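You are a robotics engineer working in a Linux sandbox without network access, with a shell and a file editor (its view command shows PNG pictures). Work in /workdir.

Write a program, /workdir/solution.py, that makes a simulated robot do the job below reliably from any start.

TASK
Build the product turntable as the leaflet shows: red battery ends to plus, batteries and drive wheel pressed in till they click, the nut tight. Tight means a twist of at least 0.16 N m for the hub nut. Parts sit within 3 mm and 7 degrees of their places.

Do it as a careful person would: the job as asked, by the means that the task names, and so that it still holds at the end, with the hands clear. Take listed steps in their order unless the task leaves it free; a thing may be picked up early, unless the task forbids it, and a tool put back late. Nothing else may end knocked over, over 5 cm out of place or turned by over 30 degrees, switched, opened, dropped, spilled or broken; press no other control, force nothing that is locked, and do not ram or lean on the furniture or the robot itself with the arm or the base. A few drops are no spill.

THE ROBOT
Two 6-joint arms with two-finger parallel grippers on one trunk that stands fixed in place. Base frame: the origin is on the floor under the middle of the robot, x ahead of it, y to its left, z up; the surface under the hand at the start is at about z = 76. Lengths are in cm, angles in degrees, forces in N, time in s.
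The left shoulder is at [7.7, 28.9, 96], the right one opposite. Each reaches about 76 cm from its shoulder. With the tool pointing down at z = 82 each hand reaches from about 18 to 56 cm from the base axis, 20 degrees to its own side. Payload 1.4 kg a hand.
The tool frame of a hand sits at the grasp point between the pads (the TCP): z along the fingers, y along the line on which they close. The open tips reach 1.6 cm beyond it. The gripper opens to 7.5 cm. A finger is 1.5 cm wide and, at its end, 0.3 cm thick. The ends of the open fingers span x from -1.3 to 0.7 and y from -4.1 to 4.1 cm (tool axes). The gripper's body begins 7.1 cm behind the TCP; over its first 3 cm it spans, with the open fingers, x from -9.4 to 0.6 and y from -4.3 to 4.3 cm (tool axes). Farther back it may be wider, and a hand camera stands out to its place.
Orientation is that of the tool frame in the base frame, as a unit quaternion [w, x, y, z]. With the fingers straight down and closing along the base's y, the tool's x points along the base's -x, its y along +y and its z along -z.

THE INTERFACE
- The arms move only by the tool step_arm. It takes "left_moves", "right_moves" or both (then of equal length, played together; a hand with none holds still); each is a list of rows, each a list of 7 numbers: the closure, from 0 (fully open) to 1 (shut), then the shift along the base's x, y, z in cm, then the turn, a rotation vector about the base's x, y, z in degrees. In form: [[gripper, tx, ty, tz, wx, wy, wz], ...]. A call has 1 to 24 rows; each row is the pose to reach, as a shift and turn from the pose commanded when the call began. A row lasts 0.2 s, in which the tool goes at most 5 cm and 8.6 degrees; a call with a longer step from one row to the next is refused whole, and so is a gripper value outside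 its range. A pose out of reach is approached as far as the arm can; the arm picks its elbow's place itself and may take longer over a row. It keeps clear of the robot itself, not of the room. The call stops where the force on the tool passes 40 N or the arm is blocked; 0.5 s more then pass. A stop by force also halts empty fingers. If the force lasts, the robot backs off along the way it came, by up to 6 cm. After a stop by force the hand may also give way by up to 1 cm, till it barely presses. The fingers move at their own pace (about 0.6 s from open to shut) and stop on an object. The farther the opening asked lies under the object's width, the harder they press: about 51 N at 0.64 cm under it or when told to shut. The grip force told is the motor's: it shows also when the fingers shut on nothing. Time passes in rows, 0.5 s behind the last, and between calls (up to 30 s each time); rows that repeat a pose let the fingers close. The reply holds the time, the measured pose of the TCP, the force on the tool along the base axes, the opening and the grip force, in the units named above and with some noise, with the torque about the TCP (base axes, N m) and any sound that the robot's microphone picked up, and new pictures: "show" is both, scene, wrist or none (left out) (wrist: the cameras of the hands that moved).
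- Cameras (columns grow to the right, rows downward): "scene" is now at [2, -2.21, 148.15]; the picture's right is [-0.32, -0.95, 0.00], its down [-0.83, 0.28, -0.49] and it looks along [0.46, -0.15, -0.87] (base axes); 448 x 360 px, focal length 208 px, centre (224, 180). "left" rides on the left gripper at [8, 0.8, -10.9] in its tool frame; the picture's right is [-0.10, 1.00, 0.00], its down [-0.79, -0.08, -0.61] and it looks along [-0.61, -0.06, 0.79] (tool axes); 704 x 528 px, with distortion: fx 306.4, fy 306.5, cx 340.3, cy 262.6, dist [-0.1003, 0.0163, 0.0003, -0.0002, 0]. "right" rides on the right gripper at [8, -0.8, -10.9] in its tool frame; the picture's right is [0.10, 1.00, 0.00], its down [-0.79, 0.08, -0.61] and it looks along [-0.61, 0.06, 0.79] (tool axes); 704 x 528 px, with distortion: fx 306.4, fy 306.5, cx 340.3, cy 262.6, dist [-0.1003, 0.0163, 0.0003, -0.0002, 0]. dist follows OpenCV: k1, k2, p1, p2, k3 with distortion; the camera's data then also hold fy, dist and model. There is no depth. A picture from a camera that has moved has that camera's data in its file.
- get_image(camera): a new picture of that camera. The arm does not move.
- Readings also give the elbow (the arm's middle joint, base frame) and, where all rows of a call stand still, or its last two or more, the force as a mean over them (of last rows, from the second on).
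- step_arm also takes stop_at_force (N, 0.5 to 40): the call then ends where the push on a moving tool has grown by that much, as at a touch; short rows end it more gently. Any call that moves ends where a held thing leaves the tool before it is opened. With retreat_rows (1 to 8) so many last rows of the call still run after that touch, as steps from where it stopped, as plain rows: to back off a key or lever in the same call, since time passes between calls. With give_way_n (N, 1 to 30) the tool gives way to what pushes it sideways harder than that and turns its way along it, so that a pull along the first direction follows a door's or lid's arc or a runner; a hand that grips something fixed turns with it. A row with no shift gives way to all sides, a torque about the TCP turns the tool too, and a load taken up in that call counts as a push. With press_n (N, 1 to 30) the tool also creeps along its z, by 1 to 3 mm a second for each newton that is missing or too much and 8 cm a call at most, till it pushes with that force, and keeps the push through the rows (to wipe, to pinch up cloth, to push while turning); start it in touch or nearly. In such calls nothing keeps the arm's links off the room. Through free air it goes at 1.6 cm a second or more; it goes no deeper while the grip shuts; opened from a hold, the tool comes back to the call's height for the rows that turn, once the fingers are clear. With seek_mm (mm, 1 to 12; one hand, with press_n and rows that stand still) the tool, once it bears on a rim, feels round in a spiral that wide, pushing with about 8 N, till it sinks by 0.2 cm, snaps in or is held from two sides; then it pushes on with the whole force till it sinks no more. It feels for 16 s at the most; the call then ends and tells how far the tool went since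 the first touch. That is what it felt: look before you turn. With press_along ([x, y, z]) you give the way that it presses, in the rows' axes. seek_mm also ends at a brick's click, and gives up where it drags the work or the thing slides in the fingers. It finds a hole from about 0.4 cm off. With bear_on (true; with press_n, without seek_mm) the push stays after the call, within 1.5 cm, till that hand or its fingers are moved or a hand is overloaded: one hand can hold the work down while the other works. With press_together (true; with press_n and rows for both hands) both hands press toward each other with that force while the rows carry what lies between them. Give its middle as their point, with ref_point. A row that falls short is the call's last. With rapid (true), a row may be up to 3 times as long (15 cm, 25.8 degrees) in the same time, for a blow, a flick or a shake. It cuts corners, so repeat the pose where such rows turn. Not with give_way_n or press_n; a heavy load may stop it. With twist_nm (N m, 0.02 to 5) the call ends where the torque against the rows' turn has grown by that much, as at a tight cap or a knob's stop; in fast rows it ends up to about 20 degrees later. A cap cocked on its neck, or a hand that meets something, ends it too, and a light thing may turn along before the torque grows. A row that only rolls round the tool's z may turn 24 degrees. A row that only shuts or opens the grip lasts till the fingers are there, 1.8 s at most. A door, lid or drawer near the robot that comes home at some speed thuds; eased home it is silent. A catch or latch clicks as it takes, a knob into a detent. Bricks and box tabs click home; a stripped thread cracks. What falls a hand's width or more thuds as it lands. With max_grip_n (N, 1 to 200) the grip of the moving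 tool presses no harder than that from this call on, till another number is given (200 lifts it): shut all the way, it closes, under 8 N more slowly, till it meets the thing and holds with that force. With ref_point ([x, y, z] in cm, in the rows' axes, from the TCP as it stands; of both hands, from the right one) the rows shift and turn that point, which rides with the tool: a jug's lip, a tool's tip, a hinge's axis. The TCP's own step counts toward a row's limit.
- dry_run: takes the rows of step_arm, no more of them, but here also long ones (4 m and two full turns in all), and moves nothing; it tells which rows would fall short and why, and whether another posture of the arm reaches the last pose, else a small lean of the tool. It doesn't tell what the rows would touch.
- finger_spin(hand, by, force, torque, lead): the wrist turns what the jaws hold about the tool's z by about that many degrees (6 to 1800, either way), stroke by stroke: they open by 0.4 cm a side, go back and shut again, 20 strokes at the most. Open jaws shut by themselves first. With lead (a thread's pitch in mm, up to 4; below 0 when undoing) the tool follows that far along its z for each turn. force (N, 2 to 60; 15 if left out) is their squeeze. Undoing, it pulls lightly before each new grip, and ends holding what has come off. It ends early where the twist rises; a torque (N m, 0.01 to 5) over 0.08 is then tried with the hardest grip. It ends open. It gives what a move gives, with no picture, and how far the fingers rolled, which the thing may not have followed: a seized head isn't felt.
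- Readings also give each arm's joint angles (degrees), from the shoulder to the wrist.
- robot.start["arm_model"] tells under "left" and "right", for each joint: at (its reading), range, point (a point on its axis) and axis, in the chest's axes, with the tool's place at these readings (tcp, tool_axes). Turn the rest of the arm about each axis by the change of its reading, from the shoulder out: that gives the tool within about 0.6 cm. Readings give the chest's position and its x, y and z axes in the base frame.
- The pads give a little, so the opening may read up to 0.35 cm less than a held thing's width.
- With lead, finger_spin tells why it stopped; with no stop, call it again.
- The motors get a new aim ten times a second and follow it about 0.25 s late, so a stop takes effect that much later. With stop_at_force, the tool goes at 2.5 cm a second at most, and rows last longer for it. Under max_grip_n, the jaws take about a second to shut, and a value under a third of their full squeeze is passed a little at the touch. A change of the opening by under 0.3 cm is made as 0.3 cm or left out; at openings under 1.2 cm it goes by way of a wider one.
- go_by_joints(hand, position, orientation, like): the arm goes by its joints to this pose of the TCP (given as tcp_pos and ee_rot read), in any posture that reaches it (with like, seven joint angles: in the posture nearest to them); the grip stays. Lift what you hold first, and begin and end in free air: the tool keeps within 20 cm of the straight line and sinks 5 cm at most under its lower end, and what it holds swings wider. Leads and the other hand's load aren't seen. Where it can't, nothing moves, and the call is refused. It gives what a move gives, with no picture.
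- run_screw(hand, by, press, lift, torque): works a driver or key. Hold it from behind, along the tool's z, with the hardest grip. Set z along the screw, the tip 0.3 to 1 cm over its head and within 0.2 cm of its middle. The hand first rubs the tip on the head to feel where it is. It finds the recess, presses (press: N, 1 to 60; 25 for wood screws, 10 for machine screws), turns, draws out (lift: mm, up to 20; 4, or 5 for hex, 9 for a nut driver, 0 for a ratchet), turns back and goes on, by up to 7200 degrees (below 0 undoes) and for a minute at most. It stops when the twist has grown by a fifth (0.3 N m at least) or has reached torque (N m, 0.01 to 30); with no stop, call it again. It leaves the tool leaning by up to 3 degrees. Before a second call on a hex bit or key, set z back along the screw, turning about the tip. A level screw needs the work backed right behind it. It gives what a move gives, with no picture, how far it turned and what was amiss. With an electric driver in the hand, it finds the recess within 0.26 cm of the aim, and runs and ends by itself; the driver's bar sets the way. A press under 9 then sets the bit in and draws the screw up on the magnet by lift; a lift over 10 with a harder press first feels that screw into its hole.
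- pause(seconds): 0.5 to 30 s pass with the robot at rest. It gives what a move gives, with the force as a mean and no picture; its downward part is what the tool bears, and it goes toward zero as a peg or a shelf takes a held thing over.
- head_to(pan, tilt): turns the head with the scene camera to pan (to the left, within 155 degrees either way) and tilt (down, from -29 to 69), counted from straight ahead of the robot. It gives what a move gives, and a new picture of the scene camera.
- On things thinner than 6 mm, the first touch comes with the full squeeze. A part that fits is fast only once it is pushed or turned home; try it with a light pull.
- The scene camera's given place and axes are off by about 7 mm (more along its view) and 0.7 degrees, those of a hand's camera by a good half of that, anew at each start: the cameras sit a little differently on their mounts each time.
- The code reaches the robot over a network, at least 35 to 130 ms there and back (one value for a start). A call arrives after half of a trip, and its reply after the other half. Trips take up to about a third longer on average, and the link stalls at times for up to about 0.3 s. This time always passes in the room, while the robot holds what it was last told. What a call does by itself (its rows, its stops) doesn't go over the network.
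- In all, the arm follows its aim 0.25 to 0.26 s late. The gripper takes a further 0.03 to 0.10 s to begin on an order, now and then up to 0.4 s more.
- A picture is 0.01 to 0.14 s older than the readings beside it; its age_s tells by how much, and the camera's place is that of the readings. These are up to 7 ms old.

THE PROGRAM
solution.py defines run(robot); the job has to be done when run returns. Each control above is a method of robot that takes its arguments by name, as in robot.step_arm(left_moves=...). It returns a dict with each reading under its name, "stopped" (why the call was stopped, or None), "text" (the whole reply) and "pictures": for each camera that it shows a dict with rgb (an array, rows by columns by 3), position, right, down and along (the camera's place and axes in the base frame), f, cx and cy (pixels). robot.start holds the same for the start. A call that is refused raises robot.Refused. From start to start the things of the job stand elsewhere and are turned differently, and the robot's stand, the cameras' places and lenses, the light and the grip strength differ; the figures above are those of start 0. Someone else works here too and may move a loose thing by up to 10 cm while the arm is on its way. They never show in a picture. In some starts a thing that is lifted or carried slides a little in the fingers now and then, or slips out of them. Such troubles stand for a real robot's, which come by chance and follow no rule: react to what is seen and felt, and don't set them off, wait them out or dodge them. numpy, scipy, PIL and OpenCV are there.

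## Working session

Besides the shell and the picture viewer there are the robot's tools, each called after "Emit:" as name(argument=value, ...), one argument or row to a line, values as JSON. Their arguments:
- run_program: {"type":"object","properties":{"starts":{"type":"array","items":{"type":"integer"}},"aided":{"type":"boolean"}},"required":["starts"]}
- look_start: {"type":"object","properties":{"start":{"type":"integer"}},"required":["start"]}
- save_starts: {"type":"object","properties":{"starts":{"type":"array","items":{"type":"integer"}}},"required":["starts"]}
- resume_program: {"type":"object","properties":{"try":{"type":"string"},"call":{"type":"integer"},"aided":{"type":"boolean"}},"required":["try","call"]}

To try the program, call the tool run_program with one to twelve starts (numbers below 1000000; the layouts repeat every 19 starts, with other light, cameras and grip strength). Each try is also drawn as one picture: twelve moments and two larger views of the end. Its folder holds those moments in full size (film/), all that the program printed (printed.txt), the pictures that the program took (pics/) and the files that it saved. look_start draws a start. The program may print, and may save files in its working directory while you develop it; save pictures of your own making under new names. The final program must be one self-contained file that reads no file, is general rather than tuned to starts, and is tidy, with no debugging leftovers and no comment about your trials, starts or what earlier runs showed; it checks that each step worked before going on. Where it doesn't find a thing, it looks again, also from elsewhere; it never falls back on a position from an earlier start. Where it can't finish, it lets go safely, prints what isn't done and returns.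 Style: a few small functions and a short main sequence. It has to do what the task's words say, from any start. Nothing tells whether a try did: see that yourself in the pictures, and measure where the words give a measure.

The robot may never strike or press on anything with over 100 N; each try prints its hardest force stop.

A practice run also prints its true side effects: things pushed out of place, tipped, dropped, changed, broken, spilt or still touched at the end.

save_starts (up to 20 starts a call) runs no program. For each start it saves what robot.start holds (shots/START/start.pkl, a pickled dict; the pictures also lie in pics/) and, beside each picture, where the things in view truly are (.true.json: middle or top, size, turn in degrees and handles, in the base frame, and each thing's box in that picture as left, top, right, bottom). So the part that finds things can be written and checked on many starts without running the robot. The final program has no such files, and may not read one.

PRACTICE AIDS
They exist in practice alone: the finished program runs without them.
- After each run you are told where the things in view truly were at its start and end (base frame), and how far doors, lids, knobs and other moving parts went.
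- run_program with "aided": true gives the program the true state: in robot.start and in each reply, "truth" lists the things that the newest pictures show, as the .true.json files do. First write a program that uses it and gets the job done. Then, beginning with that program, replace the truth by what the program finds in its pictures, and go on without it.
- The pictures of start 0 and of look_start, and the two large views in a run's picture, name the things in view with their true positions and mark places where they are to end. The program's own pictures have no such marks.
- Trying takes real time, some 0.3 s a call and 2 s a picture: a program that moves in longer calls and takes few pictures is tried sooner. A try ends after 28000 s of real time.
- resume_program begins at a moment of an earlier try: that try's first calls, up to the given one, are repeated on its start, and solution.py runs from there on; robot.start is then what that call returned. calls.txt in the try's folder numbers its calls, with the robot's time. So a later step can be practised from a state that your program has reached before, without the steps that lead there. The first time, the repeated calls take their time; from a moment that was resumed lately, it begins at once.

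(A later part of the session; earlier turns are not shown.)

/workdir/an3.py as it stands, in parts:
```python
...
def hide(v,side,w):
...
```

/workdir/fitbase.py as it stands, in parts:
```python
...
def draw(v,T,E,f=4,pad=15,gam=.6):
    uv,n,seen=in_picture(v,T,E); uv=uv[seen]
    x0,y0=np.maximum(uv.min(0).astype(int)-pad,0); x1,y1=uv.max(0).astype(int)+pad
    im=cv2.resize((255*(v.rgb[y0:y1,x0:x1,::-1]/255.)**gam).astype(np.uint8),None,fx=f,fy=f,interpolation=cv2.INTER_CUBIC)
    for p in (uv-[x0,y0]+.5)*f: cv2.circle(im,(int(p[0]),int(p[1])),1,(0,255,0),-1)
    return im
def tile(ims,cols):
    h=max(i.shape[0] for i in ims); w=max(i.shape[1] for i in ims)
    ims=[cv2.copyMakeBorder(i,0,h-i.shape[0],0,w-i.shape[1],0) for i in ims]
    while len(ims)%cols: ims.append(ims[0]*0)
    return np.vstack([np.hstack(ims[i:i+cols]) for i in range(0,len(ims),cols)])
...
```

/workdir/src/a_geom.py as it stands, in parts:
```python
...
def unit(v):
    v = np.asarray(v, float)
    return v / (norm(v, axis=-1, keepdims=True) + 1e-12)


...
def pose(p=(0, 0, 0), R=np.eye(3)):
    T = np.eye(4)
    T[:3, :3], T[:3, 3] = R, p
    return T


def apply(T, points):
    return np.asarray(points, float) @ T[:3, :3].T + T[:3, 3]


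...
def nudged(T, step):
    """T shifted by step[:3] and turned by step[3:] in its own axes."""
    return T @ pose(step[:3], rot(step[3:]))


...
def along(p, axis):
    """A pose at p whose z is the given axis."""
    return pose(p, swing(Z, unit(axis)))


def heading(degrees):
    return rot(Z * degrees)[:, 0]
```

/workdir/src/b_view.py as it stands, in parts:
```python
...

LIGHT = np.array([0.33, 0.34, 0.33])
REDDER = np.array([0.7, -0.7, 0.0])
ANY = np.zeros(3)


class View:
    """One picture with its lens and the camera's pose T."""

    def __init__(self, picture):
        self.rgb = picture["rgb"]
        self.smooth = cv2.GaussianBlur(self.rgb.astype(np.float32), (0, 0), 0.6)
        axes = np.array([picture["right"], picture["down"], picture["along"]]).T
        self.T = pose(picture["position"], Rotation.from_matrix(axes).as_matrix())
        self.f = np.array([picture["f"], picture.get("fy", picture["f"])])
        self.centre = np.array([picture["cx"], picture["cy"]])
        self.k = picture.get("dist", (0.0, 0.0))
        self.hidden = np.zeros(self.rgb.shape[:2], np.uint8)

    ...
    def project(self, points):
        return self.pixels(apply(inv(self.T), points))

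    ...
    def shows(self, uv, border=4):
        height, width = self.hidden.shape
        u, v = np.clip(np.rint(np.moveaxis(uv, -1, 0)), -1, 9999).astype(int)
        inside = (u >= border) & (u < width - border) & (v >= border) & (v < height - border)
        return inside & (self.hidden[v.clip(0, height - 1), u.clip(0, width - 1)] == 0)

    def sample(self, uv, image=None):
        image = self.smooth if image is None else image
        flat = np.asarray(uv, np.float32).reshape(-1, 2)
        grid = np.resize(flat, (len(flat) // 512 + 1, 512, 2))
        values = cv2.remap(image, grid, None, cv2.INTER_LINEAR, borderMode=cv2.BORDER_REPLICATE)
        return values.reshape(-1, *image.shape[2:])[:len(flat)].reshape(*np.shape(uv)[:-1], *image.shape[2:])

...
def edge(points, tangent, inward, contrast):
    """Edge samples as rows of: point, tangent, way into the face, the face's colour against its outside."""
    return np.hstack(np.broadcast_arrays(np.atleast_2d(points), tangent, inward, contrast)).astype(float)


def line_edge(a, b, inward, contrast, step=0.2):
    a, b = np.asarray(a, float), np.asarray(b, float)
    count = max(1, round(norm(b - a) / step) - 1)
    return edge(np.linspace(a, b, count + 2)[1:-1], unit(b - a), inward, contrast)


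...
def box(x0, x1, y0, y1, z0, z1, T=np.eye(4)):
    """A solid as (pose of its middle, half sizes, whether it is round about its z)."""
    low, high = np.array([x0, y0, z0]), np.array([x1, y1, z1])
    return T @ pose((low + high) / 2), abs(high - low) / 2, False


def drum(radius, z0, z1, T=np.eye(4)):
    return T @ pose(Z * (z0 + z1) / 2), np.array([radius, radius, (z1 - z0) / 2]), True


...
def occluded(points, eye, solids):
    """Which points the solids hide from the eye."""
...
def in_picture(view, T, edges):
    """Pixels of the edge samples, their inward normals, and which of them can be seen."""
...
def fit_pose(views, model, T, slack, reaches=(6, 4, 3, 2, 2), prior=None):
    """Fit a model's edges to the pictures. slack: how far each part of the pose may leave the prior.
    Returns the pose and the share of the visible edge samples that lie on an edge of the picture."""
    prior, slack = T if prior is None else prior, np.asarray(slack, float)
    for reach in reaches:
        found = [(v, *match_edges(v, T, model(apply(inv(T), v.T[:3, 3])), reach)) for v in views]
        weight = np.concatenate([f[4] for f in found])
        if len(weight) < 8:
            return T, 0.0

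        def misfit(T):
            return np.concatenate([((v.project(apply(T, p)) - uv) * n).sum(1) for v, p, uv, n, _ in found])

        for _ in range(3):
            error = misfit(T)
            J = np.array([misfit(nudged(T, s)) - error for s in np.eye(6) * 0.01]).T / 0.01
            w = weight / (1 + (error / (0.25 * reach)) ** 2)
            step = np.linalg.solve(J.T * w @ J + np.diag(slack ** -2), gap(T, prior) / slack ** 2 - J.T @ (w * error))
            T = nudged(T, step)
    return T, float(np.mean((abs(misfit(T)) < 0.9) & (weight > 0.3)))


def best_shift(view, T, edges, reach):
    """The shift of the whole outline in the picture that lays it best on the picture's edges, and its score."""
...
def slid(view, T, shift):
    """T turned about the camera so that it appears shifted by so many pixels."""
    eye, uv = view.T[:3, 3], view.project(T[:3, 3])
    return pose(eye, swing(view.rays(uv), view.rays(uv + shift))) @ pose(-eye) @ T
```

```bash
cd /workdir
python - <<'EOF'
s=open('/workdir/src/b_view.py').read()
s=s.replace('''LIGHT = np.array([0.33, 0.34, 0.33])
REDDER = np.array([0.7, -0.7, 0.0])
ANY = np.zeros(3)
''','''# A colour is the RGB direction in which a face stands out from what lies around it.
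LIGHT, DARK, ANY = np.full(3, 0.33), np.full(3, -0.33), np.zeros(3)
WHITE, RED, YELLOW, GOLD, TEAL = np.array([[-0.1, 0.3, 0.6], [0.7, -0.6, -0.1], [0.3, 0.4, -0.7], [0.5, 0.15, -0.7], [-0.7, 0.2, 0.5]])
REDDER = RED
''')
open('/workdir/src/b_view.py','w').write(s)
EOF
cat > src/d_models.py <<'EOF'


# ---------------------------------------------------------------- the parts

class Shape:
    """A solid of revolution about z. Its profile runs from the bottom to the top as
    (radius, height, colour of the face that follows); None is a mirror face, which shows no outline."""

    def __init__(self, *profile):
        self.profile = np.array([p[:2] for p in profile], float)
        self.colours = [p[2] for p in profile[:-1]]
        self.ways = unit(np.diff(self.profile, axis=0))
        self.radius, self.bottom, self.top = self.profile[:, 0].max(), self.profile[0, 1], self.profile[-1, 1]
        self.solids = [drum(a[0] - 0.03, a[1], b[1]) for a, b in zip(self.profile, self.profile[1:]) if a[0] == b[0]]
        self.points = np.vstack([ring(r, z, 0.9) for r, z in self.profile if r > 0])

    def edges(self, eye):
        found = [e for i in range(len(self.colours)) for e in self._outline(i, eye)]
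        found = np.vstack(found + [e for i in range(1, len(self.colours)) for e in self._circle(i, eye)])
        return found[~occluded(found[:, :3], eye, self.solids)]

    def _circle(self, i, eye):
        points = ring(*self.profile[i], 0.2)
        out = unit(points * [1, 1, 0])
        ways = [out * r + Z * z for r, z in (-self.ways[i - 1], self.ways[i])]
        facing = [((out * z - Z * r) * unit(eye - points)).sum(1) for r, z in self.ways[i - 1:i + 1]]
        below, above = self.colours[i - 1:i + 1]
        cases = [((facing[0] > 0) & (facing[1] <= 0), ways[0], below), ((facing[1] > 0) & (facing[0] <= 0), ways[1], above)]
        if below is not above:
            step = (0 if above is None else above) - (0 if below is None else below)
            cases.append(((facing[0] > 0.15) & (facing[1] > 0.15), ways[1], step / max(1, norm(step))))
        return [edge(points, np.cross(Z, out), way, colour)[seen] for seen, way, colour in cases if colour is not None]

    def _outline(self, i, eye):
        (r0, z0), (r1, z1), (dr, dz) = self.profile[i], self.profile[i + 1], self.ways[i]
        cosine = (r0 + dr * (eye[2] - z0) / max(dz, 1e-6)) / max(norm(eye[:2]), 1e-6)
        if self.colours[i] is None or z1 - z0 < 0.25 or abs(cosine) > 0.98:
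            return []
        sides = [heading(np.degrees(np.arctan2(eye[1], eye[0]) + s * np.arccos(cosine))) for s in (1, -1)]
        return [line_edge(out * r0 + Z * z0, out * r1 + Z * z1, Z * dr - out * dz, self.colours[i], 0.16) for out in sides]


BATTERY = Shape((0, -2.5, ANY), (0.5, -2.5, WHITE), (0.7, -2.48, WHITE), (0.7, 1.0, RED), (0.7, 2.38, RED), (0.5, 2.4, None), (0, 2.4, None))
MOTOR = Shape((0, -1.05, None), (1.24, -1.05, ANY), (1.24, 0.2, GOLD), (1.24, 0.93, ANY), (1.18, 1.03, ANY), (0.19, 1.03, ANY), (0.19, 2.1, ANY), (0, 2.25, None))
WHEEL = Shape((0, -0.55, -RED), (0.65, -0.55, RED), (1.08, -0.55, RED), (1.35, -0.28, RED), (1.35, 0.28, RED), (1.08, 0.55, RED), (0.65, 0.55, -RED), (0, 0.55, None))
ROLLER = Shape((0, -0.9, -YELLOW), (0.3, -0.9, YELLOW), (0.88, -0.9, YELLOW), (1, -0.78, YELLOW), (1, 0.78, YELLOW), (0.88, 0.9, YELLOW), (0.3, 0.9, -YELLOW), (0, 0.9, None))
PLATTER = Shape((0, -1.45, WHITE), (8.5, -1.45, WHITE), (8.5, -0.2, WHITE), (2.1, -0.2, None), (2.1, 1.45, LIGHT), (0.63, 1.45, DARK), (0, 1.45, None))
NUT = Shape((0, -0.75, DARK), (0.42, -0.75, ANY), (1.45, -0.75, None), (1.45, 0.7, ANY), (0.42, 0.75, DARK), (0, 0.75, None))
PLINTH = Shape((0, -2.15, TEAL), (2.7, -2.15, TEAL), (2.7, 2.08, TEAL), (2.63, 2.15, TEAL), (0, 2.15, None))
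EOF
cat >> src/a_geom.py <<'EOF'


def ring(radius, z, step):
    turn = np.linspace(0, 2 * np.pi, max(10, min(90, int(2 * np.pi * radius / step))), endpoint=False)
    return np.c_[radius * np.cos(turn), radius * np.sin(turn), z + 0 * turn]
EOF
cat > ds.py <<'EOF'
# dataset of hand pictures whose camera pose is known from the base fit
exec(open('an3.py').read().split("if __name__=='__main__':")[0])
exec(open('src/d_models.py').read())
SH={'battery':BATTERY,'motor':MOTOR,'drive wheel':WHEEL,'roller':ROLLER,'platter':PLATTER,'hub nut':NUT,'plinth':PLINTH}
def views():
  out=pickle.load(open('v/cal.pkl','rb'))
  for (s,side),(B,L) in out.items():
    for e in L:
        d=pickle.load(open(e['name'],'rb')); v=View(d['pic']); v.T=B@inv(e['rel']); hide(v,side,d['w']); v.name=e['name'][9:-4]; v.truth=d['truth']; v.B=B; yield v
def tpose(t):
    # rough pose from a truth entry
    c=np.array(t['centre'],float); n=t['name']
    if n in('battery','roller'):
        if t['tilt']>80 and n=='roller': return pose(c)
        return along(c,heading(t['yaw']))
    if n=='motor': return pose(c-Z*.6) if t['tilt']<45 else None
    return pose(c)
EOF
cat > t2.py <<'EOF'
exec(open('ds.py').read())
R={}
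for v in views():
    for t in v.truth:
        if t['name'] in SH and tpose(t) is not None and (t['tilt']<3 or t['tilt']>87):
            u,w=v.project(np.array(t['centre'])); 
            if 100<u<600 and 50<w<215+(30 if t['name']=='platter' else 0): R.setdefault(t['name'],[]).append((norm(v.T[:3,3]-t['centre']),v,t))
ims=[]
for k,S in SH.items():
    for dist,v,t in sorted(R[k],key=lambda a:a[0])[:6:2]:
        best=None
        for T in (tpose(t),nudged(tpose(t),[0,0,0,180,0,0]))[:2 if k=='battery' else 1]:
            sh,sc=best_shift(v,T,S.edges(apply(inv(T),v.T[:3,3])),10)
            if best is None or sc>best[0]: best=(sc,slid(v,T,sh))
        T,q=fit_pose([v],S.edges,best[1],[.3,.3,.3,2,2,2],(3,2,2))
        print(k,v.name,round(dist),round(best[0],2),round(q,2),T[:3,3]-tpose(t)[:3,3],T[:3,2])
        im=draw(v,T,S.edges(apply(inv(T),v.T[:3,3])),f=int(max(1,240*dist/306/max(t['size'])*.8)),pad=6); ims.append(cv2.resize(im,None,fx=240/max(im.shape),fy=240/max(im.shape)))
cv2.imwrite('v/m.png',tile(ims,6))
EOF
python t2.py
```

```text
battery start16/left_b6 25 0.95 0.92 [ 0.08 -0.09 -0.05] [-0.96 -0.29 -0.  ]
battery start12/left_b5 25 0.84 0.83 [-0.04  0.04 -0.02] [-0.16  0.99  0.03]
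battery start16/right_b3 26 0.91 1.0 [ 0.08  0.04 -0.13] [-0.96 -0.29  0.02]
motor start12/right_b7 22 0.51 0.77 [-0.12 -0.02  0.27] [0.   0.02 1.  ]
motor start12/right_b5 23 0.59 0.7 [-0.07  0.    0.1 ] [0. 0. 1.]
motor start12/left_b1 24 0.57 0.84 [-0.1  -0.    0.24] [0.   0.01 1.  ]
drive wheel start0/left_b1 23 0.86 1.0 [0.05 0.11 0.17] [-0.02 -0.    1.  ]
drive wheel start12/left_b1 27 0.9 1.0 [-0.13  0.13  0.08] [-0.03 -0.    1.  ]
drive wheel start12/right_b7 29 0.91 0.93 [-0.11  0.18  0.1 ] [-0.03 -0.01  1.  ]
roller start12/right_b7 21 0.9 1.0 [-0.1  -0.04 -0.01] [0.95 0.32 0.01]
roller start0/right_b7 22 0.76 0.88 [ 0.17 -0.03 -0.19] [-0.19 -0.98 -0.02]
roller start0/left_b1 23 0.76 0.88 [ 0.2  -0.05 -0.21] [-0.18 -0.98 -0.01]
platter start1/right_s1 28 0.72 0.72 [-0.08 -0.05  0.15] [-0.01  0.    1.  ]
platter start16/right_s1 30 0.75 0.68 [-0.08 -0.11  0.15] [-0.01  0.01  1.  ]
platter start12/right_s1 31 0.6 0.57 [0.17 0.01 0.14] [-0.02  0.01  1.  ]
hub nut start1/left_b5 26 0.62 0.85 [0.07 0.02 0.14] [-0.01  0.02  1.  ]
hub nut start16/left_s1 31 0.77 0.78 [0.03 0.12 0.14] [-0.01 -0.01  1.  ]
hub nut start1/right_b4 32 0.72 0.91 [ 0.1  -0.02  0.04] [ 0.02 -0.03  1.  ]
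plinth start16/right_b3 22 0.93 0.93 [ 0.03 -0.05 -0.05] [ 0.   -0.01  1.  ]
plinth start16/left_b6 26 0.82 0.99 [ 0.06 -0.23 -0.14] [-0. -0.  1.]
plinth start16/left_b7 28 0.76 1.0 [ 0.   -0.32 -0.14] [0. 0. 1.]
```

View /workdir/v/m.png

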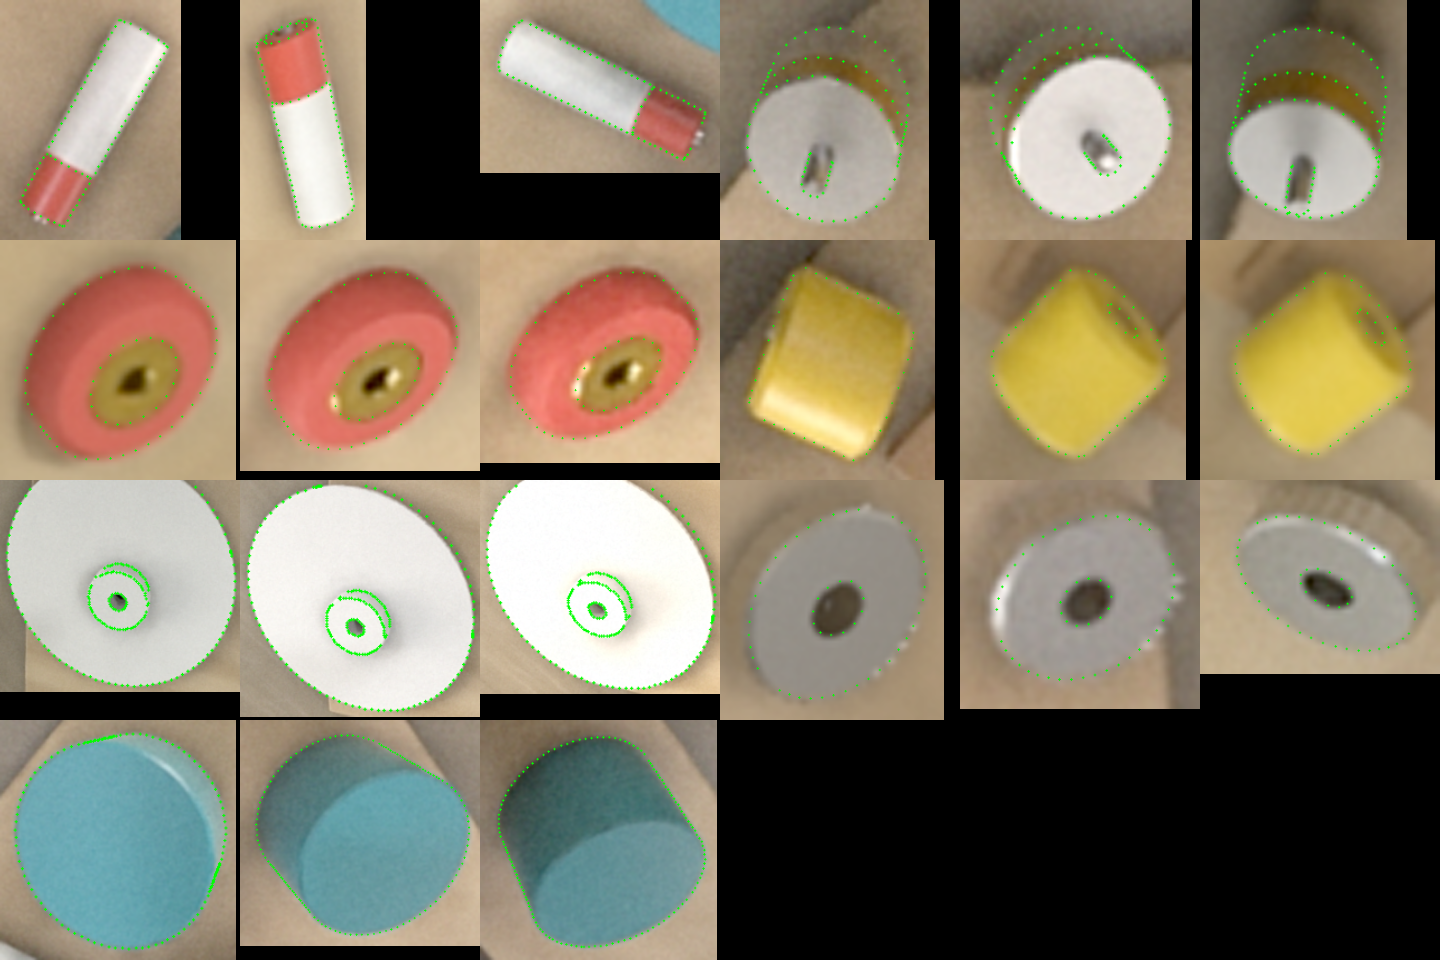

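```bash
cd /workdir && cat > src/e_find.py <<'EOF'


# ---------------------------------------------------------------- finding things

def from_above(view, centre, reach, z, step):
    """The picture laid out on the level z around a centre: points, log colours, and which of them show."""
    steps = np.arange(-reach, reach, step)
    points = np.stack([*np.meshgrid(centre[0] + steps, centre[1] + steps), np.full((len(steps),) * 2, z)], -1)
    local = apply(inv(view.T), points)
    uv = view.pixels(local)
    return points, np.log(view.sample(uv) + 15), view.shows(uv) & (local[..., 2] > 0.55 * norm(local, axis=2))


def spots(view, colour, radius, z, centre, reach, count):
    """The places on the level z where a patch of this colour and radius stands out most."""
    points, colours, shown = from_above(view, centre, reach, z, max(radius / 4, 0.2))
    size, shown = radius / max(radius / 4, 0.2), shown.astype(np.float32)
    tint = (colours @ colour).astype(np.float32) * shown
    near, far = (cv2.GaussianBlur(tint, (0, 0), s * size) / (cv2.GaussianBlur(shown, (0, 0), s * size) + 1e-4) for s in (0.6, 1.3))
    strength = (near - far) * shown
    peaks = (strength == cv2.dilate(strength, np.ones((int(2 * size) + 3,) * 2))) & (strength > 0.04)
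    order = np.argsort(-strength[peaks])[:count]
    return points[peaks][order], strength[peaks][order]


def best_fit(view, model, guesses, reach, slack, tries=2):
    """Slide each guess over the picture by up to reach cm, fit the most promising ones and return the best."""
    scored = []
    for T in guesses:
        pixels = reach * view.f[0] / norm(T[:3, 3] - view.T[:3, 3])
        shift, score = best_shift(view, T, model(apply(inv(T), view.T[:3, 3])), 2 * round(pixels / 2 + 0.5))
        scored.append((score, slid(view, T, shift)))
    scored.sort(key=lambda entry: -entry[0])
    fits = [fit_pose([view], model, T, slack, (4, 3, 2)) for score, T in scored[:tries] if score > 0.25]
    return max(fits, key=lambda fit: fit[1], default=(guesses[0], 0.0))


def sightings(view, kind, centre, reach, count):
    """Poses and qualities of what looks like this kind of part near a centre."""
    found = []
    for spot, strength in zip(*spots(view, *kind.patch[:2], LEVEL + kind.patch[3], centre, reach, count)):
        guesses = [along(spot - axis * kind.patch[2] * [1, 1, 0], axis) for axis in kind.postures]
        found.append((*best_fit(view, kind.shape.edges, guesses, kind.patch[4], [0.3, 0.3, 0.3, 6, 6, 6]), strength))
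    return found
EOF
cat > t4.py <<'EOF'
exec(open('ds.py').read()); exec(open('src/e_find.py').read())
LEVEL=76.8
import time
from types import SimpleNamespace as K
H=lambda a,b: [heading(t) for t in np.arange(0,a,b)]
KINDS={'battery':K(shape=BATTERY,patch=(RED,.7,1.7,.7,.5),postures=H(360,15)),
'roller':K(shape=ROLLER,patch=(YELLOW,1.,0,1.,.4),postures=[Z]+H(180,20)),
'drive wheel':K(shape=WHEEL,patch=(RED,1.4,0,.55,.8),postures=[Z]),
'motor':K(shape=MOTOR,patch=(GOLD,.6,.55,1.2,1.4),postures=[Z]+H(360,24)),
'hub nut':K(shape=NUT,patch=(DARK,.42,.75,1.4,.8),postures=[Z]+[unit(Z+.55*h) for h in H(360,60)]),
'plinth':K(shape=PLINTH,patch=(TEAL,2.7,0,2.15,1.2),postures=[Z]),
'platter':K(shape=PLATTER,patch=(WHITE,8.5,0,1.45,3),postures=[Z])}
if __name__=='__main__':
  res={k:[] for k in KINDS}; tm={k:0 for k in KINDS}; miss={k:[] for k in KINDS}
  V=[v for v in views() if v.name[-2]=='s' or v.name[-1] in '28']
  for v in V:
    for k,kind in KINDS.items():
        t0=time.time(); f=sightings(v,kind,[45,-5],42,12 if k=='hub nut' else 6 if k=='motor' else 4); tm[k]+=time.time()-t0
        tr=[t for t in v.truth if t['name']==k]; hit=set()
        for i,(T,q,s) in enumerate(f):
            if norm(T[:2,3]-v.B[:2,3])<8.5: continue
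            d=[norm(T[:2,3]-t['centre'][:2]) for t in tr]; ok=bool(d) and min(d)<1.6
            if ok: hit.add(int(np.argmin(d)))
            near=min(v.truth,key=lambda t:norm(T[:2,3]-t['centre'][:2]))
            res[k].append((ok,q,s,i,v.name,near['name'][:7],round(float(norm(T[:2,3]-near['centre'][:2])),1)))
        for j,t in enumerate(tr):
            if j not in hit and v.shows(v.project(np.array(t['centre'])),25) and norm(v.T[:3,3]-t['centre'])<42: miss[k].append(v.name)
  for k,r in res.items():
    tq=np.array([a[1:4] for a in r if a[0]]); fq=sorted([a for a in r if not a[0]],key=lambda a:-a[1])
    print(k,'t',round(tm[k]/len(V),2),'true',len(tq),'q',np.percentile(tq[:,0],[5,25,50]),'s',np.percentile(tq[:,1],[0,10,50]),'rank',np.percentile(tq[:,2],[50,90,100]),'miss',len(miss[k]),miss[k][:4])
    print('    false',[(round(a[1],2),round(float(a[2]),2),a[5],a[6]) for a in fq[:8]])
EOF
python t4.py
```

```text
battery t 0.38 true 61 q [0.58 0.81 0.84] s [0.11 0.19 0.22] rank [0. 1. 3.] miss 2 ['start3/left_s1', 'start10/left_s1']
    false [(0.89, 0.12, 'battery', 2.9), (0.81, 0.23, 'drive w', 1.2), (0.8, 0.21, 'drive w', 1.1), (0.73, 0.2, 'battery', 3.7), (0.7, 0.24, 'battery', 2.4), (0.7, 0.21, 'battery', 2.1), (0.67, 0.14, 'plinth', 5.6), (0.51, 0.08, 'plinth', 5.4)]
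roller t 0.17 true 107 q [0.57 0.77 0.93] s [0.1  0.22 0.27] rank [1. 2. 3.] miss 0 []
    false [(0.87, 0.3, 'roller', 1.7), (0.74, 0.09, 'battery', 2.4), (0.73, 0.1, 'battery', 2.0), (0.73, 0.33, 'roller', 1.9), (0.71, 0.14, 'turntab', 27.1), (0.69, 0.19, 'drive w', 0.5), (0.68, 0.09, 'birch w', 8.1), (0.67, 0.1, 'plinth', 3.7)]
drive wheel t 0.04 true 34 q [0.8  0.92 0.97] s [0.08 0.16 0.21] rank [0. 1. 2.] miss 0 []
    false [(0.83, 0.16, 'battery', 2.0), (0.77, 0.21, 'battery', 0.7), (0.63, 0.08, 'roller', 1.7), (0.62, 0.2, 'battery', 2.6), (0.59, 0.16, 'battery', 3.4), (0.58, 0.06, 'battery', 3.0), (0.57, 0.21, 'battery', 2.2), (0.53, 0.09, 'battery', 2.7)]
motor t 0.66 true 24 q [0.62 0.72 0.79] s [0.12 0.17 0.24] rank [1. 4. 5.] miss 5 ['start0/left_s0', 'start0/left_s1', 'start12/left_b2', 'start12/left_b8']
    false [(0.92, 0.16, 'roller', 1.7), (0.86, 0.19, 'battery', 2.0), (0.79, 0.21, 'battery', 2.9), (0.78, 0.16, 'drive w', 0.1), (0.77, 0.14, 'drive w', 0.4), (0.74, 0.21, 'roller', 0.8), (0.74, 0.24, 'roller', 0.7), (0.73, 0.11, 'drive w', 0.8)]
hub nut t 0.42 true 27 q [0.74 0.85 0.91] s [0.23 0.26 0.4 ] rank [ 1.   8.4 11. ] miss 0 []
    false [(1.0, 0.25, 'platter', 10.3), (1.0, 0.41, 'platter', 2.7), (1.0, 0.35, 'platter', 44.4), (1.0, 0.24, 'hub nut', 20.3), (1.0, 0.29, 'turntab', 14.8), (1.0, 0.3, 'platter', 2.7), (1.0, 0.28, 'platter', 10.0), (1.0, 0.28, 'battery', 2.6)]
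plinth t 0.03 true 28 q [0.05 0.91 1.  ] s [0.2  0.24 0.32] rank [0. 0. 0.] miss 0 []
    false [(1.0, 0.3, 'plinth', 1.9), (1.0, 0.29, 'plinth', 1.8), (1.0, 0.29, 'plinth', 2.1), (1.0, 0.32, 'plinth', 2.5), (1.0, 0.21, 'plinth', 1.6), (0.91, 0.23, 'plinth', 2.3), (0.75, 0.3, 'plinth', 2.5), (0.64, 0.11, 'battery', 2.2)]
platter t 0.06 true 16 q [0.43 0.48 0.6 ] s [0.18 0.22 0.25] rank [0. 1. 1.] miss 5 ['start16/left_b2', 'start0/right_b8', 'start0/right_s0', 'start3/right_b8']
    false [(0.67, 0.39, 'platter', 2.2), (0.46, 0.26, 'roller', 16.5), (0.46, 0.22, 'right m', 16.6), (0.46, 0.24, 'platter', 3.6), (0.39, 0.19, 'turntab', 24.1), (0.37, 0.08, 'hub nut', 0.7), (0.35, 0.22, 'plinth', 37.6), (0.34, 0.06, 'battery', 28.2)]
```

```bash
cd /workdir && cat > t5.py <<'EOF'
exec(open('ds.py').read())
R={}
for v in views():
    key=v.name.split('_')[0]
    P=apply(v.B,np.vstack([ring(r,1.5,.3) for r in np.arange(1,7.6,.5)])); uv=v.project(P); ok=v.shows(uv)
    R.setdefault(key,{}).setdefault('base',[]).append(v.sample(uv[ok]).mean(0))
    for t in v.truth:
        off={'platter':[5,0,0],'hub nut':[.9,0,.75],'motor':[0,.8,.5],'roller':[0,0,.6],'birch work board':[0,-15,.4],'plinth':[0,0,2],'drive wheel':[1,0,.5],'battery':[0,0,.5]}.get(t['name'])
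        if off is None or (t['name']=='motor' and t['tilt']>5): continue
        uv=v.project(np.array(t['centre'])+off)
        if v.shows(uv,20) and norm(v.T[:3,3]-t['centre'])<36: R[key].setdefault(t['name'][:5],[]).append(v.sample(uv[None])[0])
for k,d in R.items():
    b=np.median(d['base'],0); g=b.mean()/b
    print(k[5:],b.round(),(np.std([np.log(x[0]/x[2]) for x in d['base']])).round(2),' '.join(f"{n}:{np.median(np.log(np.array(x)*g+15)@YELLOW):.2f}/{np.median(np.log(np.array(x)*g+15)@RED):.2f}" for n,x in sorted(d.items()) if n!='base'))
EOF
python t5.py
```

```text
16/left [55. 52. 53.] 0.02 batte:0.02/-0.00 birch:0.27/0.15 drive:0.38/0.64 hub n:0.05/0.01 motor:0.04/0.01 plint:-0.21/-0.40 rolle:0.75/0.22
16/right [55. 54. 56.] 0.01 batte:0.02/-0.01 birch:0.26/0.15 platt:0.04/0.01 plint:-0.26/-0.51 rolle:0.85/0.25
0/left [54. 53. 49.] 0.03 birch:0.27/0.16 drive:0.42/0.57 hub n:0.04/0.01 motor:0.02/-0.00 rolle:0.81/0.22
0/right [68. 68. 68.] 0.02 batte:0.03/0.00 birch:0.29/0.15 drive:0.44/0.62 hub n:0.10/0.04 motor:0.11/0.04 platt:0.06/0.02 plint:-0.26/-0.53 rolle:0.82/0.23
1/left [48. 46. 45.] 0.02 batte:0.00/-0.01 birch:0.04/0.01 drive:0.55/0.48 hub n:0.06/0.02 motor:0.02/0.00 platt:0.04/0.01 plint:-0.18/-0.35 rolle:0.82/0.23
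1/right [63. 63. 65.] 0.01 batte:0.04/-0.00 birch:0.06/0.02 hub n:0.08/0.03 platt:0.05/0.02 plint:-0.27/-0.54 rolle:0.78/0.23
3/left [61. 58. 57.] 0.01 batte:0.02/-0.00 birch:0.28/0.15 drive:0.43/0.59 hub n:0.06/0.01 rolle:0.81/0.23
3/right [66. 65. 68.] 0.01 batte:0.04/0.00 birch:0.29/0.15 platt:0.05/0.01 plint:-0.22/-0.47 rolle:0.73/0.21
10/left [50. 57. 65.] 0.02 batte:0.05/0.02 birch:0.23/0.14 drive:0.35/0.55 hub n:0.06/0.02 platt:0.06/0.02 rolle:0.54/0.19
10/right [57. 59. 62.] 0.01 batte:0.05/0.01 birch:0.26/0.15 hub n:0.08/0.04 platt:0.06/0.02 plint:-0.27/-0.56
12/left [71. 71. 69.] 0.01 batte:-0.01/-0.00 birch:0.28/0.17 drive:0.40/0.62 hub n:0.01/0.01 motor:0.03/0.02 platt:0.04/0.01 plint:-0.24/-0.47 rolle:0.81/0.21
12/right [88. 84. 82.] 0.01 batte:-0.00/-0.03 birch:0.29/0.16 drive:0.42/0.65 motor:0.04/0.02 platt:-0.00/-0.03 plint:-0.22/-0.45 rolle:0.82/0.22
```

```bash
cd /workdir && python - <<'EOF'
s=open('src/b_view.py').read()
s=s.replace('''    def __init__(self, picture):
        self.rgb = picture["rgb"]
        self.smooth = cv2.GaussianBlur(self.rgb.astype(np.float32), (0, 0), 0.6)''','''    def __init__(self, picture, gains=1.0):
        self.rgb = picture["rgb"]
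        self.smooth = cv2.GaussianBlur((self.rgb * gains).astype(np.float32), (0, 0), 0.6)''')
s=s.replace('''    return T, float(np.mean((abs(misfit(T)) < 0.9) & (weight > 0.3)))''','''    return T, float(np.mean(np.exp(-(misfit(T) / 1.1) ** 4) * np.minimum(weight / 0.55, 1) ** 2))''')
s=s.replace("the share of the visible edge samples that lie on an edge of the picture","the share of the visible edge samples that lie on a clear edge of the picture")
open('src/b_view.py','w').write(s)
EOF
cat > src/d_models.py <<'EOF'


# ---------------------------------------------------------------- the parts

# For each kind of face: how its edges stand out (None: they don't), and the tint that it passes by a threshold.
FACES = {"white": (WHITE, -YELLOW, -0.17), "steel": (ANY, -YELLOW, -0.19), "mirror": (ANY, -YELLOW, -0.5),
         "red": (RED, RED, 0.36), "yellow": (YELLOW, YELLOW, 0.46), "gold": (GOLD, YELLOW, 0.42), "teal": (TEAL, -RED, 0.1),
         "brass": (-RED, -RED, -0.36), "dot": (-YELLOW, ANY, -1), "hole": (DARK, ANY, -1), "plain": (ANY, ANY, -1), "unseen": (None, ANY, -1)}


class Shape:
    """A solid of revolution about z. Its profile runs from the bottom to the top as (radius, height, the face that follows)."""

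    def __init__(self, *profile):
        self.profile = np.array([p[:2] for p in profile], float)
        self.faces = [p[2] for p in profile[:-1]]
        self.ways = unit(np.diff(self.profile, axis=0))
        self.radius, self.bottom, self.top = self.profile[:, 0].max(), self.profile[0, 1], self.profile[-1, 1]
        self.solids = [drum(a[0] - 0.03, a[1], b[1]) for a, b in zip(self.profile, self.profile[1:]) if a[0] == b[0]]
        self.points = np.vstack([ring(r, z, 0.9) for r, z in self.profile if r > 0])

    def edges(self, eye):
        found = [e for i in range(len(self.faces)) for e in self._outline(i, eye)]
        found = np.vstack(found + [e for i in range(1, len(self.faces)) for e in self._circle(i, eye)])
        return found[~occluded(found[:, :3], eye, self.solids)]

    def _facing(self, i, points, eye):
        return ((unit(points * [1, 1, 0]) * self.ways[i, 1] - Z * self.ways[i, 0]) * unit(eye - points)).sum(1)

    def _circle(self, i, eye):
        points = ring(*self.profile[i], 0.2)
        out = unit(points * [1, 1, 0])
        back, on = (out * r + Z * z for r, z in (-self.ways[i - 1], self.ways[i]))
        before, after = self._facing(i - 1, points, eye), self._facing(i, points, eye)
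        below, above = (FACES[face][0] for face in self.faces[i - 1:i + 1])
        cases = [((before > 0) & (after <= 0), back, below), ((after > 0) & (before <= 0), on, above)]
        if self.faces[i - 1] != self.faces[i]:
            step = (ANY if above is None else above) - (ANY if below is None else below)
            cases.append(((before > 0.15) & (after > 0.15), on, step / max(1, norm(step))))
        return [edge(points, np.cross(Z, out), way, colour)[seen] for seen, way, colour in cases if colour is not None]

    def _outline(self, i, eye):
        (r0, z0), (r1, z1), (dr, dz), colour = self.profile[i], self.profile[i + 1], self.ways[i], FACES[self.faces[i]][0]
        cosine = (r0 + dr * (eye[2] - z0) / max(dz, 1e-6)) / max(norm(eye[:2]), 1e-6)
        if colour is None or z1 - z0 < 0.25 or abs(cosine) > 0.98:
            return []
        sides = [heading(np.degrees(np.arctan2(eye[1], eye[0]) + s * np.arccos(cosine))) for s in (1, -1)]
        return [line_edge(out * r0 + Z * z0, out * r1 + Z * z1, Z * dr - out * dz, colour, 0.16) for out in sides]

    def likeness(self, view, T):
        """From 0 to 1: how well the picture's colours suit the shape at T, and how much of it shows."""
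        eye, passed, shown = apply(inv(T), view.T[:3, 3]), {}, []
        for i, face in enumerate(self.faces):
            a, b = self.profile[i:i + 2]
            if norm(b - a) > 0.3:
                points = np.vstack([ring(*(a + (b - a) * share), 0.3) for share in (0.3, 0.7)])
                uv = view.project(apply(T, points[(self._facing(i, points, eye) > 0.25) & ~occluded(points, eye, self.solids)]))
                shown += list(view.shows(uv))
                passed.setdefault(face, []).extend(np.log(view.sample(uv[view.shows(uv)]) + 15) @ FACES[face][1] > FACES[face][2])
        shares = [np.mean(p) / 0.75 for p in passed.values() if len(p) > 5]
        return min(shares + [1]) * min(1, np.sum(shown) / (0.75 * len(shown) + 1))


BATTERY = Shape((0, -2.5, "plain"), (0.5, -2.5, "white"), (0.7, -2.48, "white"), (0.7, 1.0, "red"), (0.7, 2.38, "red"),
                (0.5, 2.4, "unseen"), (0, 2.4))
MOTOR = Shape((0, -1.05, "unseen"), (1.24, -1.05, "mirror"), (1.24, 0.2, "gold"), (1.24, 0.93, "steel"), (1.18, 1.03, "steel"),
              (0.19, 1.03, "plain"), (0.19, 2.1, "plain"), (0, 2.25))
WHEEL = Shape((0, -0.55, "brass"), (0.65, -0.55, "red"), (1.08, -0.55, "red"), (1.35, -0.28, "red"), (1.35, 0.28, "red"),
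              (1.08, 0.55, "red"), (0.65, 0.55, "brass"), (0, 0.55))
ROLLER = Shape((0, -0.9, "dot"), (0.3, -0.9, "yellow"), (0.88, -0.9, "yellow"), (1, -0.78, "yellow"), (1, 0.78, "yellow"),
               (0.88, 0.9, "yellow"), (0.3, 0.9, "dot"), (0, 0.9))
PLATTER = Shape((0, -1.45, "white"), (8.5, -1.45, "white"), (8.5, -0.2, "white"), (2.1, -0.2, "white"), (2.1, 1.45, "white"),
                (0.63, 1.45, "hole"), (0, 1.45))
NUT = Shape((0, -0.75, "hole"), (0.42, -0.75, "steel"), (1.45, -0.75, "unseen"), (1.45, 0.7, "steel"), (0.42, 0.75, "hole"), (0, 0.75))
PLINTH = Shape((0, -2.15, "teal"), (2.7, -2.15, "teal"), (2.7, 2.08, "teal"), (2.63, 2.15, "teal"), (0, 2.15))
EOF
python - <<'EOF'
s=open('/workdir/src/e_find.py').read()
s=s[:s.index('def best_fit')]+'''def best_fit(view, shape, guesses, reach, slack, tries=3):
    """Slide each guess over the picture by up to reach cm, fit the most promising ones and return the best."""
    scored = []
    for T in guesses:
        pixels = reach * view.f[0] / norm(T[:3, 3] - view.T[:3, 3])
        shift, score = best_shift(view, T, shape.edges(apply(inv(T), view.T[:3, 3])), 2 * round(pixels / 2 + 0.5))
        scored.append((score, slid(view, T, shift)))
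    scored.sort(key=lambda entry: -entry[0])
    fits = [fit_pose([view], shape.edges, T, slack, (4, 3, 2)) for score, T in scored[:tries] if score > 0.25 and shape.likeness(view, T) > 0.3]
    return max(((T, quality * shape.likeness(view, T)) for T, quality in fits), key=lambda fit: fit[1], default=(guesses[0], 0.0))


def sightings(view, kind, centre, reach, count):
    """Poses and qualities of what looks like this kind of part near a centre."""
    found = []
    colour, radius, offset, height, slide, least = kind.patch
    for spot, strength in zip(*spots(view, colour, radius, LEVEL + height, centre, reach, count)):
        if strength > least:
            ray = unit(spot - view.T[:3, 3])
            guesses = [along(spot - offset * axis + ray * (LEVEL + kind.rest_height(axis) + offset * axis[2] - spot[2]) / ray[2], axis) for axis in kind.postures]
            found.append((*best_fit(view, kind.shape, guesses, slide, [0.3, 0.3, 0.3, 6, 6, 6]), strength))
    return found
'''
open('/workdir/src/e_find.py','w').write(s)
s=open('/workdir/ds.py').read()
s=s.replace("hide(v,side,d['w']);","hide(v,side,d['w']); uv=v.project(apply(B,np.vstack([ring(r,1.5,.3) for r in np.arange(1,7.6,.5)]))); v.smooth*=60/v.sample(uv[v.shows(uv)]).mean(0);")
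open('/workdir/ds.py','w').write(s)
s=open('/workdir/t4.py').read()
s=s.replace("1.7,.7,.5)","1.7,.7,.5,.09)").replace("0,1.,.4)","0,1.,.4,.09)").replace(".55,.8)",".55,.8,.07)").replace("1.2,1.4)","1.2,1.4,.08)").replace("1.4,.8)","1.4,.8,.14)").replace("2.15,1.2)","2.15,1.2,.08)").replace("1.45,3)","1.45,3,.08)")
s=s.replace("if __name__","for k in KINDS.values(): k.rest_height=lambda a,S=k.shape: (S.profile[:,0]*norm(a[:2])-S.profile[:,1]*a[2]).max()\nif __name__")
s=s.replace("min(d)<1.6","min(d)<(1.6 if k not in('platter','plinth') else 3)")
s=s.replace("a[5],a[6]) for a in fq[:8]","a[4][5:],a[5],a[6]) for a in fq[:5]").replace("(round(a[1],2),round(float(a[2]),2),","(round(float(a[1]),2),")
open('/workdir/t4.py','w').write(s)
EOF
python t4.py
```

```text
battery t 0.39 true 64 q [0.12 0.78 0.81] s [0.11 0.18 0.22] rank [0. 1. 3.] miss 1 ['start3/left_s1']
    false [(0.47, '3/left_b8', 'battery', 2.4), (0.43, '3/left_s1', 'battery', 2.5), (0.37, '1/right_s2', 'roller', 22.8), (0.24, '3/right_s2', 'turntab', 8.1), (0.23, '1/left_s0', 'drive w', 1.1)]
roller t 0.19 true 107 q [0.18 0.71 0.88] s [0.09 0.21 0.27] rank [1. 2. 3.] miss 0 []
    false [(0.83, '10/right_b8', 'roller', 1.7), (0.76, '1/left_s2', 'roller', 1.7), (0.35, '10/left_s1', 'drive w', 0.5), (0.28, '3/left_b8', 'drive w', 0.5), (0.27, '12/left_s1', 'drive w', 0.5)]
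drive wheel t 0.05 true 34 q [0.   0.   0.59] s [0.08 0.16 0.2 ] rank [0. 1. 2.] miss 0 []
    false [(0.33, '16/left_s0', 'battery', 1.9), (0.25, '16/right_s0', 'battery', 2.2), (0.25, '0/left_s1', 'battery', 1.8), (0.21, '0/left_b2', 'battery', 2.1), (0.2, '1/right_s2', 'battery', 1.8)]
motor t 0.71 true 24 q [0.54 0.63 0.71] s [0.12 0.16 0.23] rank [1. 4. 5.] miss 5 ['start0/left_s0', 'start0/left_s1', 'start12/left_b2', 'start12/left_b8']
    false [(0.77, '16/right_b8', 'roller', 1.7), (0.61, '16/right_b2', 'battery', 2.0), (0.61, '3/right_s0', 'motor', 1.8), (0.55, '16/right_b2', 'battery', 2.9), (0.54, '3/right_s1', 'roller', 1.5)]
hub nut t 0.64 true 26 q [0.73 0.82 0.88] s [0.22 0.25 0.41] rank [ 1.5  7.5 11. ] miss 0 []
    false [(0.99, '3/right_s0', 'drive w', 1.6), (0.99, '1/left_s2', 'birch w', 10.0), (0.98, '12/left_s1', 'platter', 1.8), (0.96, '16/left_s1', 'platter', 1.8), (0.95, '1/right_s2', 'mouse w', 12.3)]
plinth t 0.02 true 36 q [0.   0.34 0.82] s [0.2  0.24 0.3 ] rank [0. 0. 0.] miss 0 []
    false [(0.0, '16/left_b8', 'motor', 18.3), (0.0, '16/left_s1', 'turntab', 9.4), (0.0, '16/left_s1', 'turntab', 12.9), (0.0, '16/left_s2', 'turntab', 9.2), (0.0, '16/left_s2', 'turntab', 12.8)]
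platter t 0.05 true 17 q [0.   0.36 0.48] s [0.18 0.22 0.25] rank [0.  0.4 1. ] miss 5 ['start16/left_b2', 'start0/right_b8', 'start0/right_s0', 'start3/right_b8']
    false [(0.43, '1/left_s2', 'plinth', 36.9), (0.37, '16/left_s2', 'table t', 42.1), (0.35, '1/left_s1', 'motor', 22.2), (0.33, '3/left_s1', 'platter', 3.5), (0.29, '16/left_s2', 'turntab', 23.6)]
```

```bash
cd /workdir && cat >> ds.py <<'EOF'
def crop(v,T,S,label,size=170):
    uv=v.project(T[:3,3]); h=int(max(S.radius*1.3,2.8)*306/norm(T[:3,3]-v.T[:3,3]))+4
    f=size/(2*h); M=np.array([[f,0,(h-uv[0])*f],[0,f,(h-uv[1])*f]])
    im=cv2.warpAffine((255*(v.smooth[...,::-1].clip(0,255)/255)**.7).astype(np.uint8),M,(size,size),flags=cv2.INTER_CUBIC)
    u,n,seen=in_picture(v,T,S.edges(apply(inv(T),v.T[:3,3])))
    for p in u[seen]@M[:,:2].T+M[:,2]:
        if 0<=p[0]<size and 0<=p[1]<size: im[int(p[1]),int(p[0])]=(0,255,0)
    cv2.putText(im,label,(2,12),0,.42,(255,255,0),1); return im
EOF
python - <<'EOF'
s=open('/workdir/t4.py').read()
s=s.replace("['centre'][:2])),1)))","['centre'][:2])),1),crop(v,T,kind.shape,f'{k[-5:]} {ok:d} {q:.2f} {v.name[5:]}')))")
s=s.replace("  for k,r in res.items():","  ims=[]\n  for k,r in res.items():")
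s+="    ims+=[a[-1] for a in sorted([a for a in r if a[0]],key=lambda a:a[1])[:4]+fq[:4]]\n  cv2.imwrite('v/m.png',tile(ims,8))\n"
s=s.replace("    print('    false'","    if 0: print('    false'")
open('/workdir/t4.py','w').write(s)
EOF
python t4.py >/dev/null
```

```text
(no output)
```

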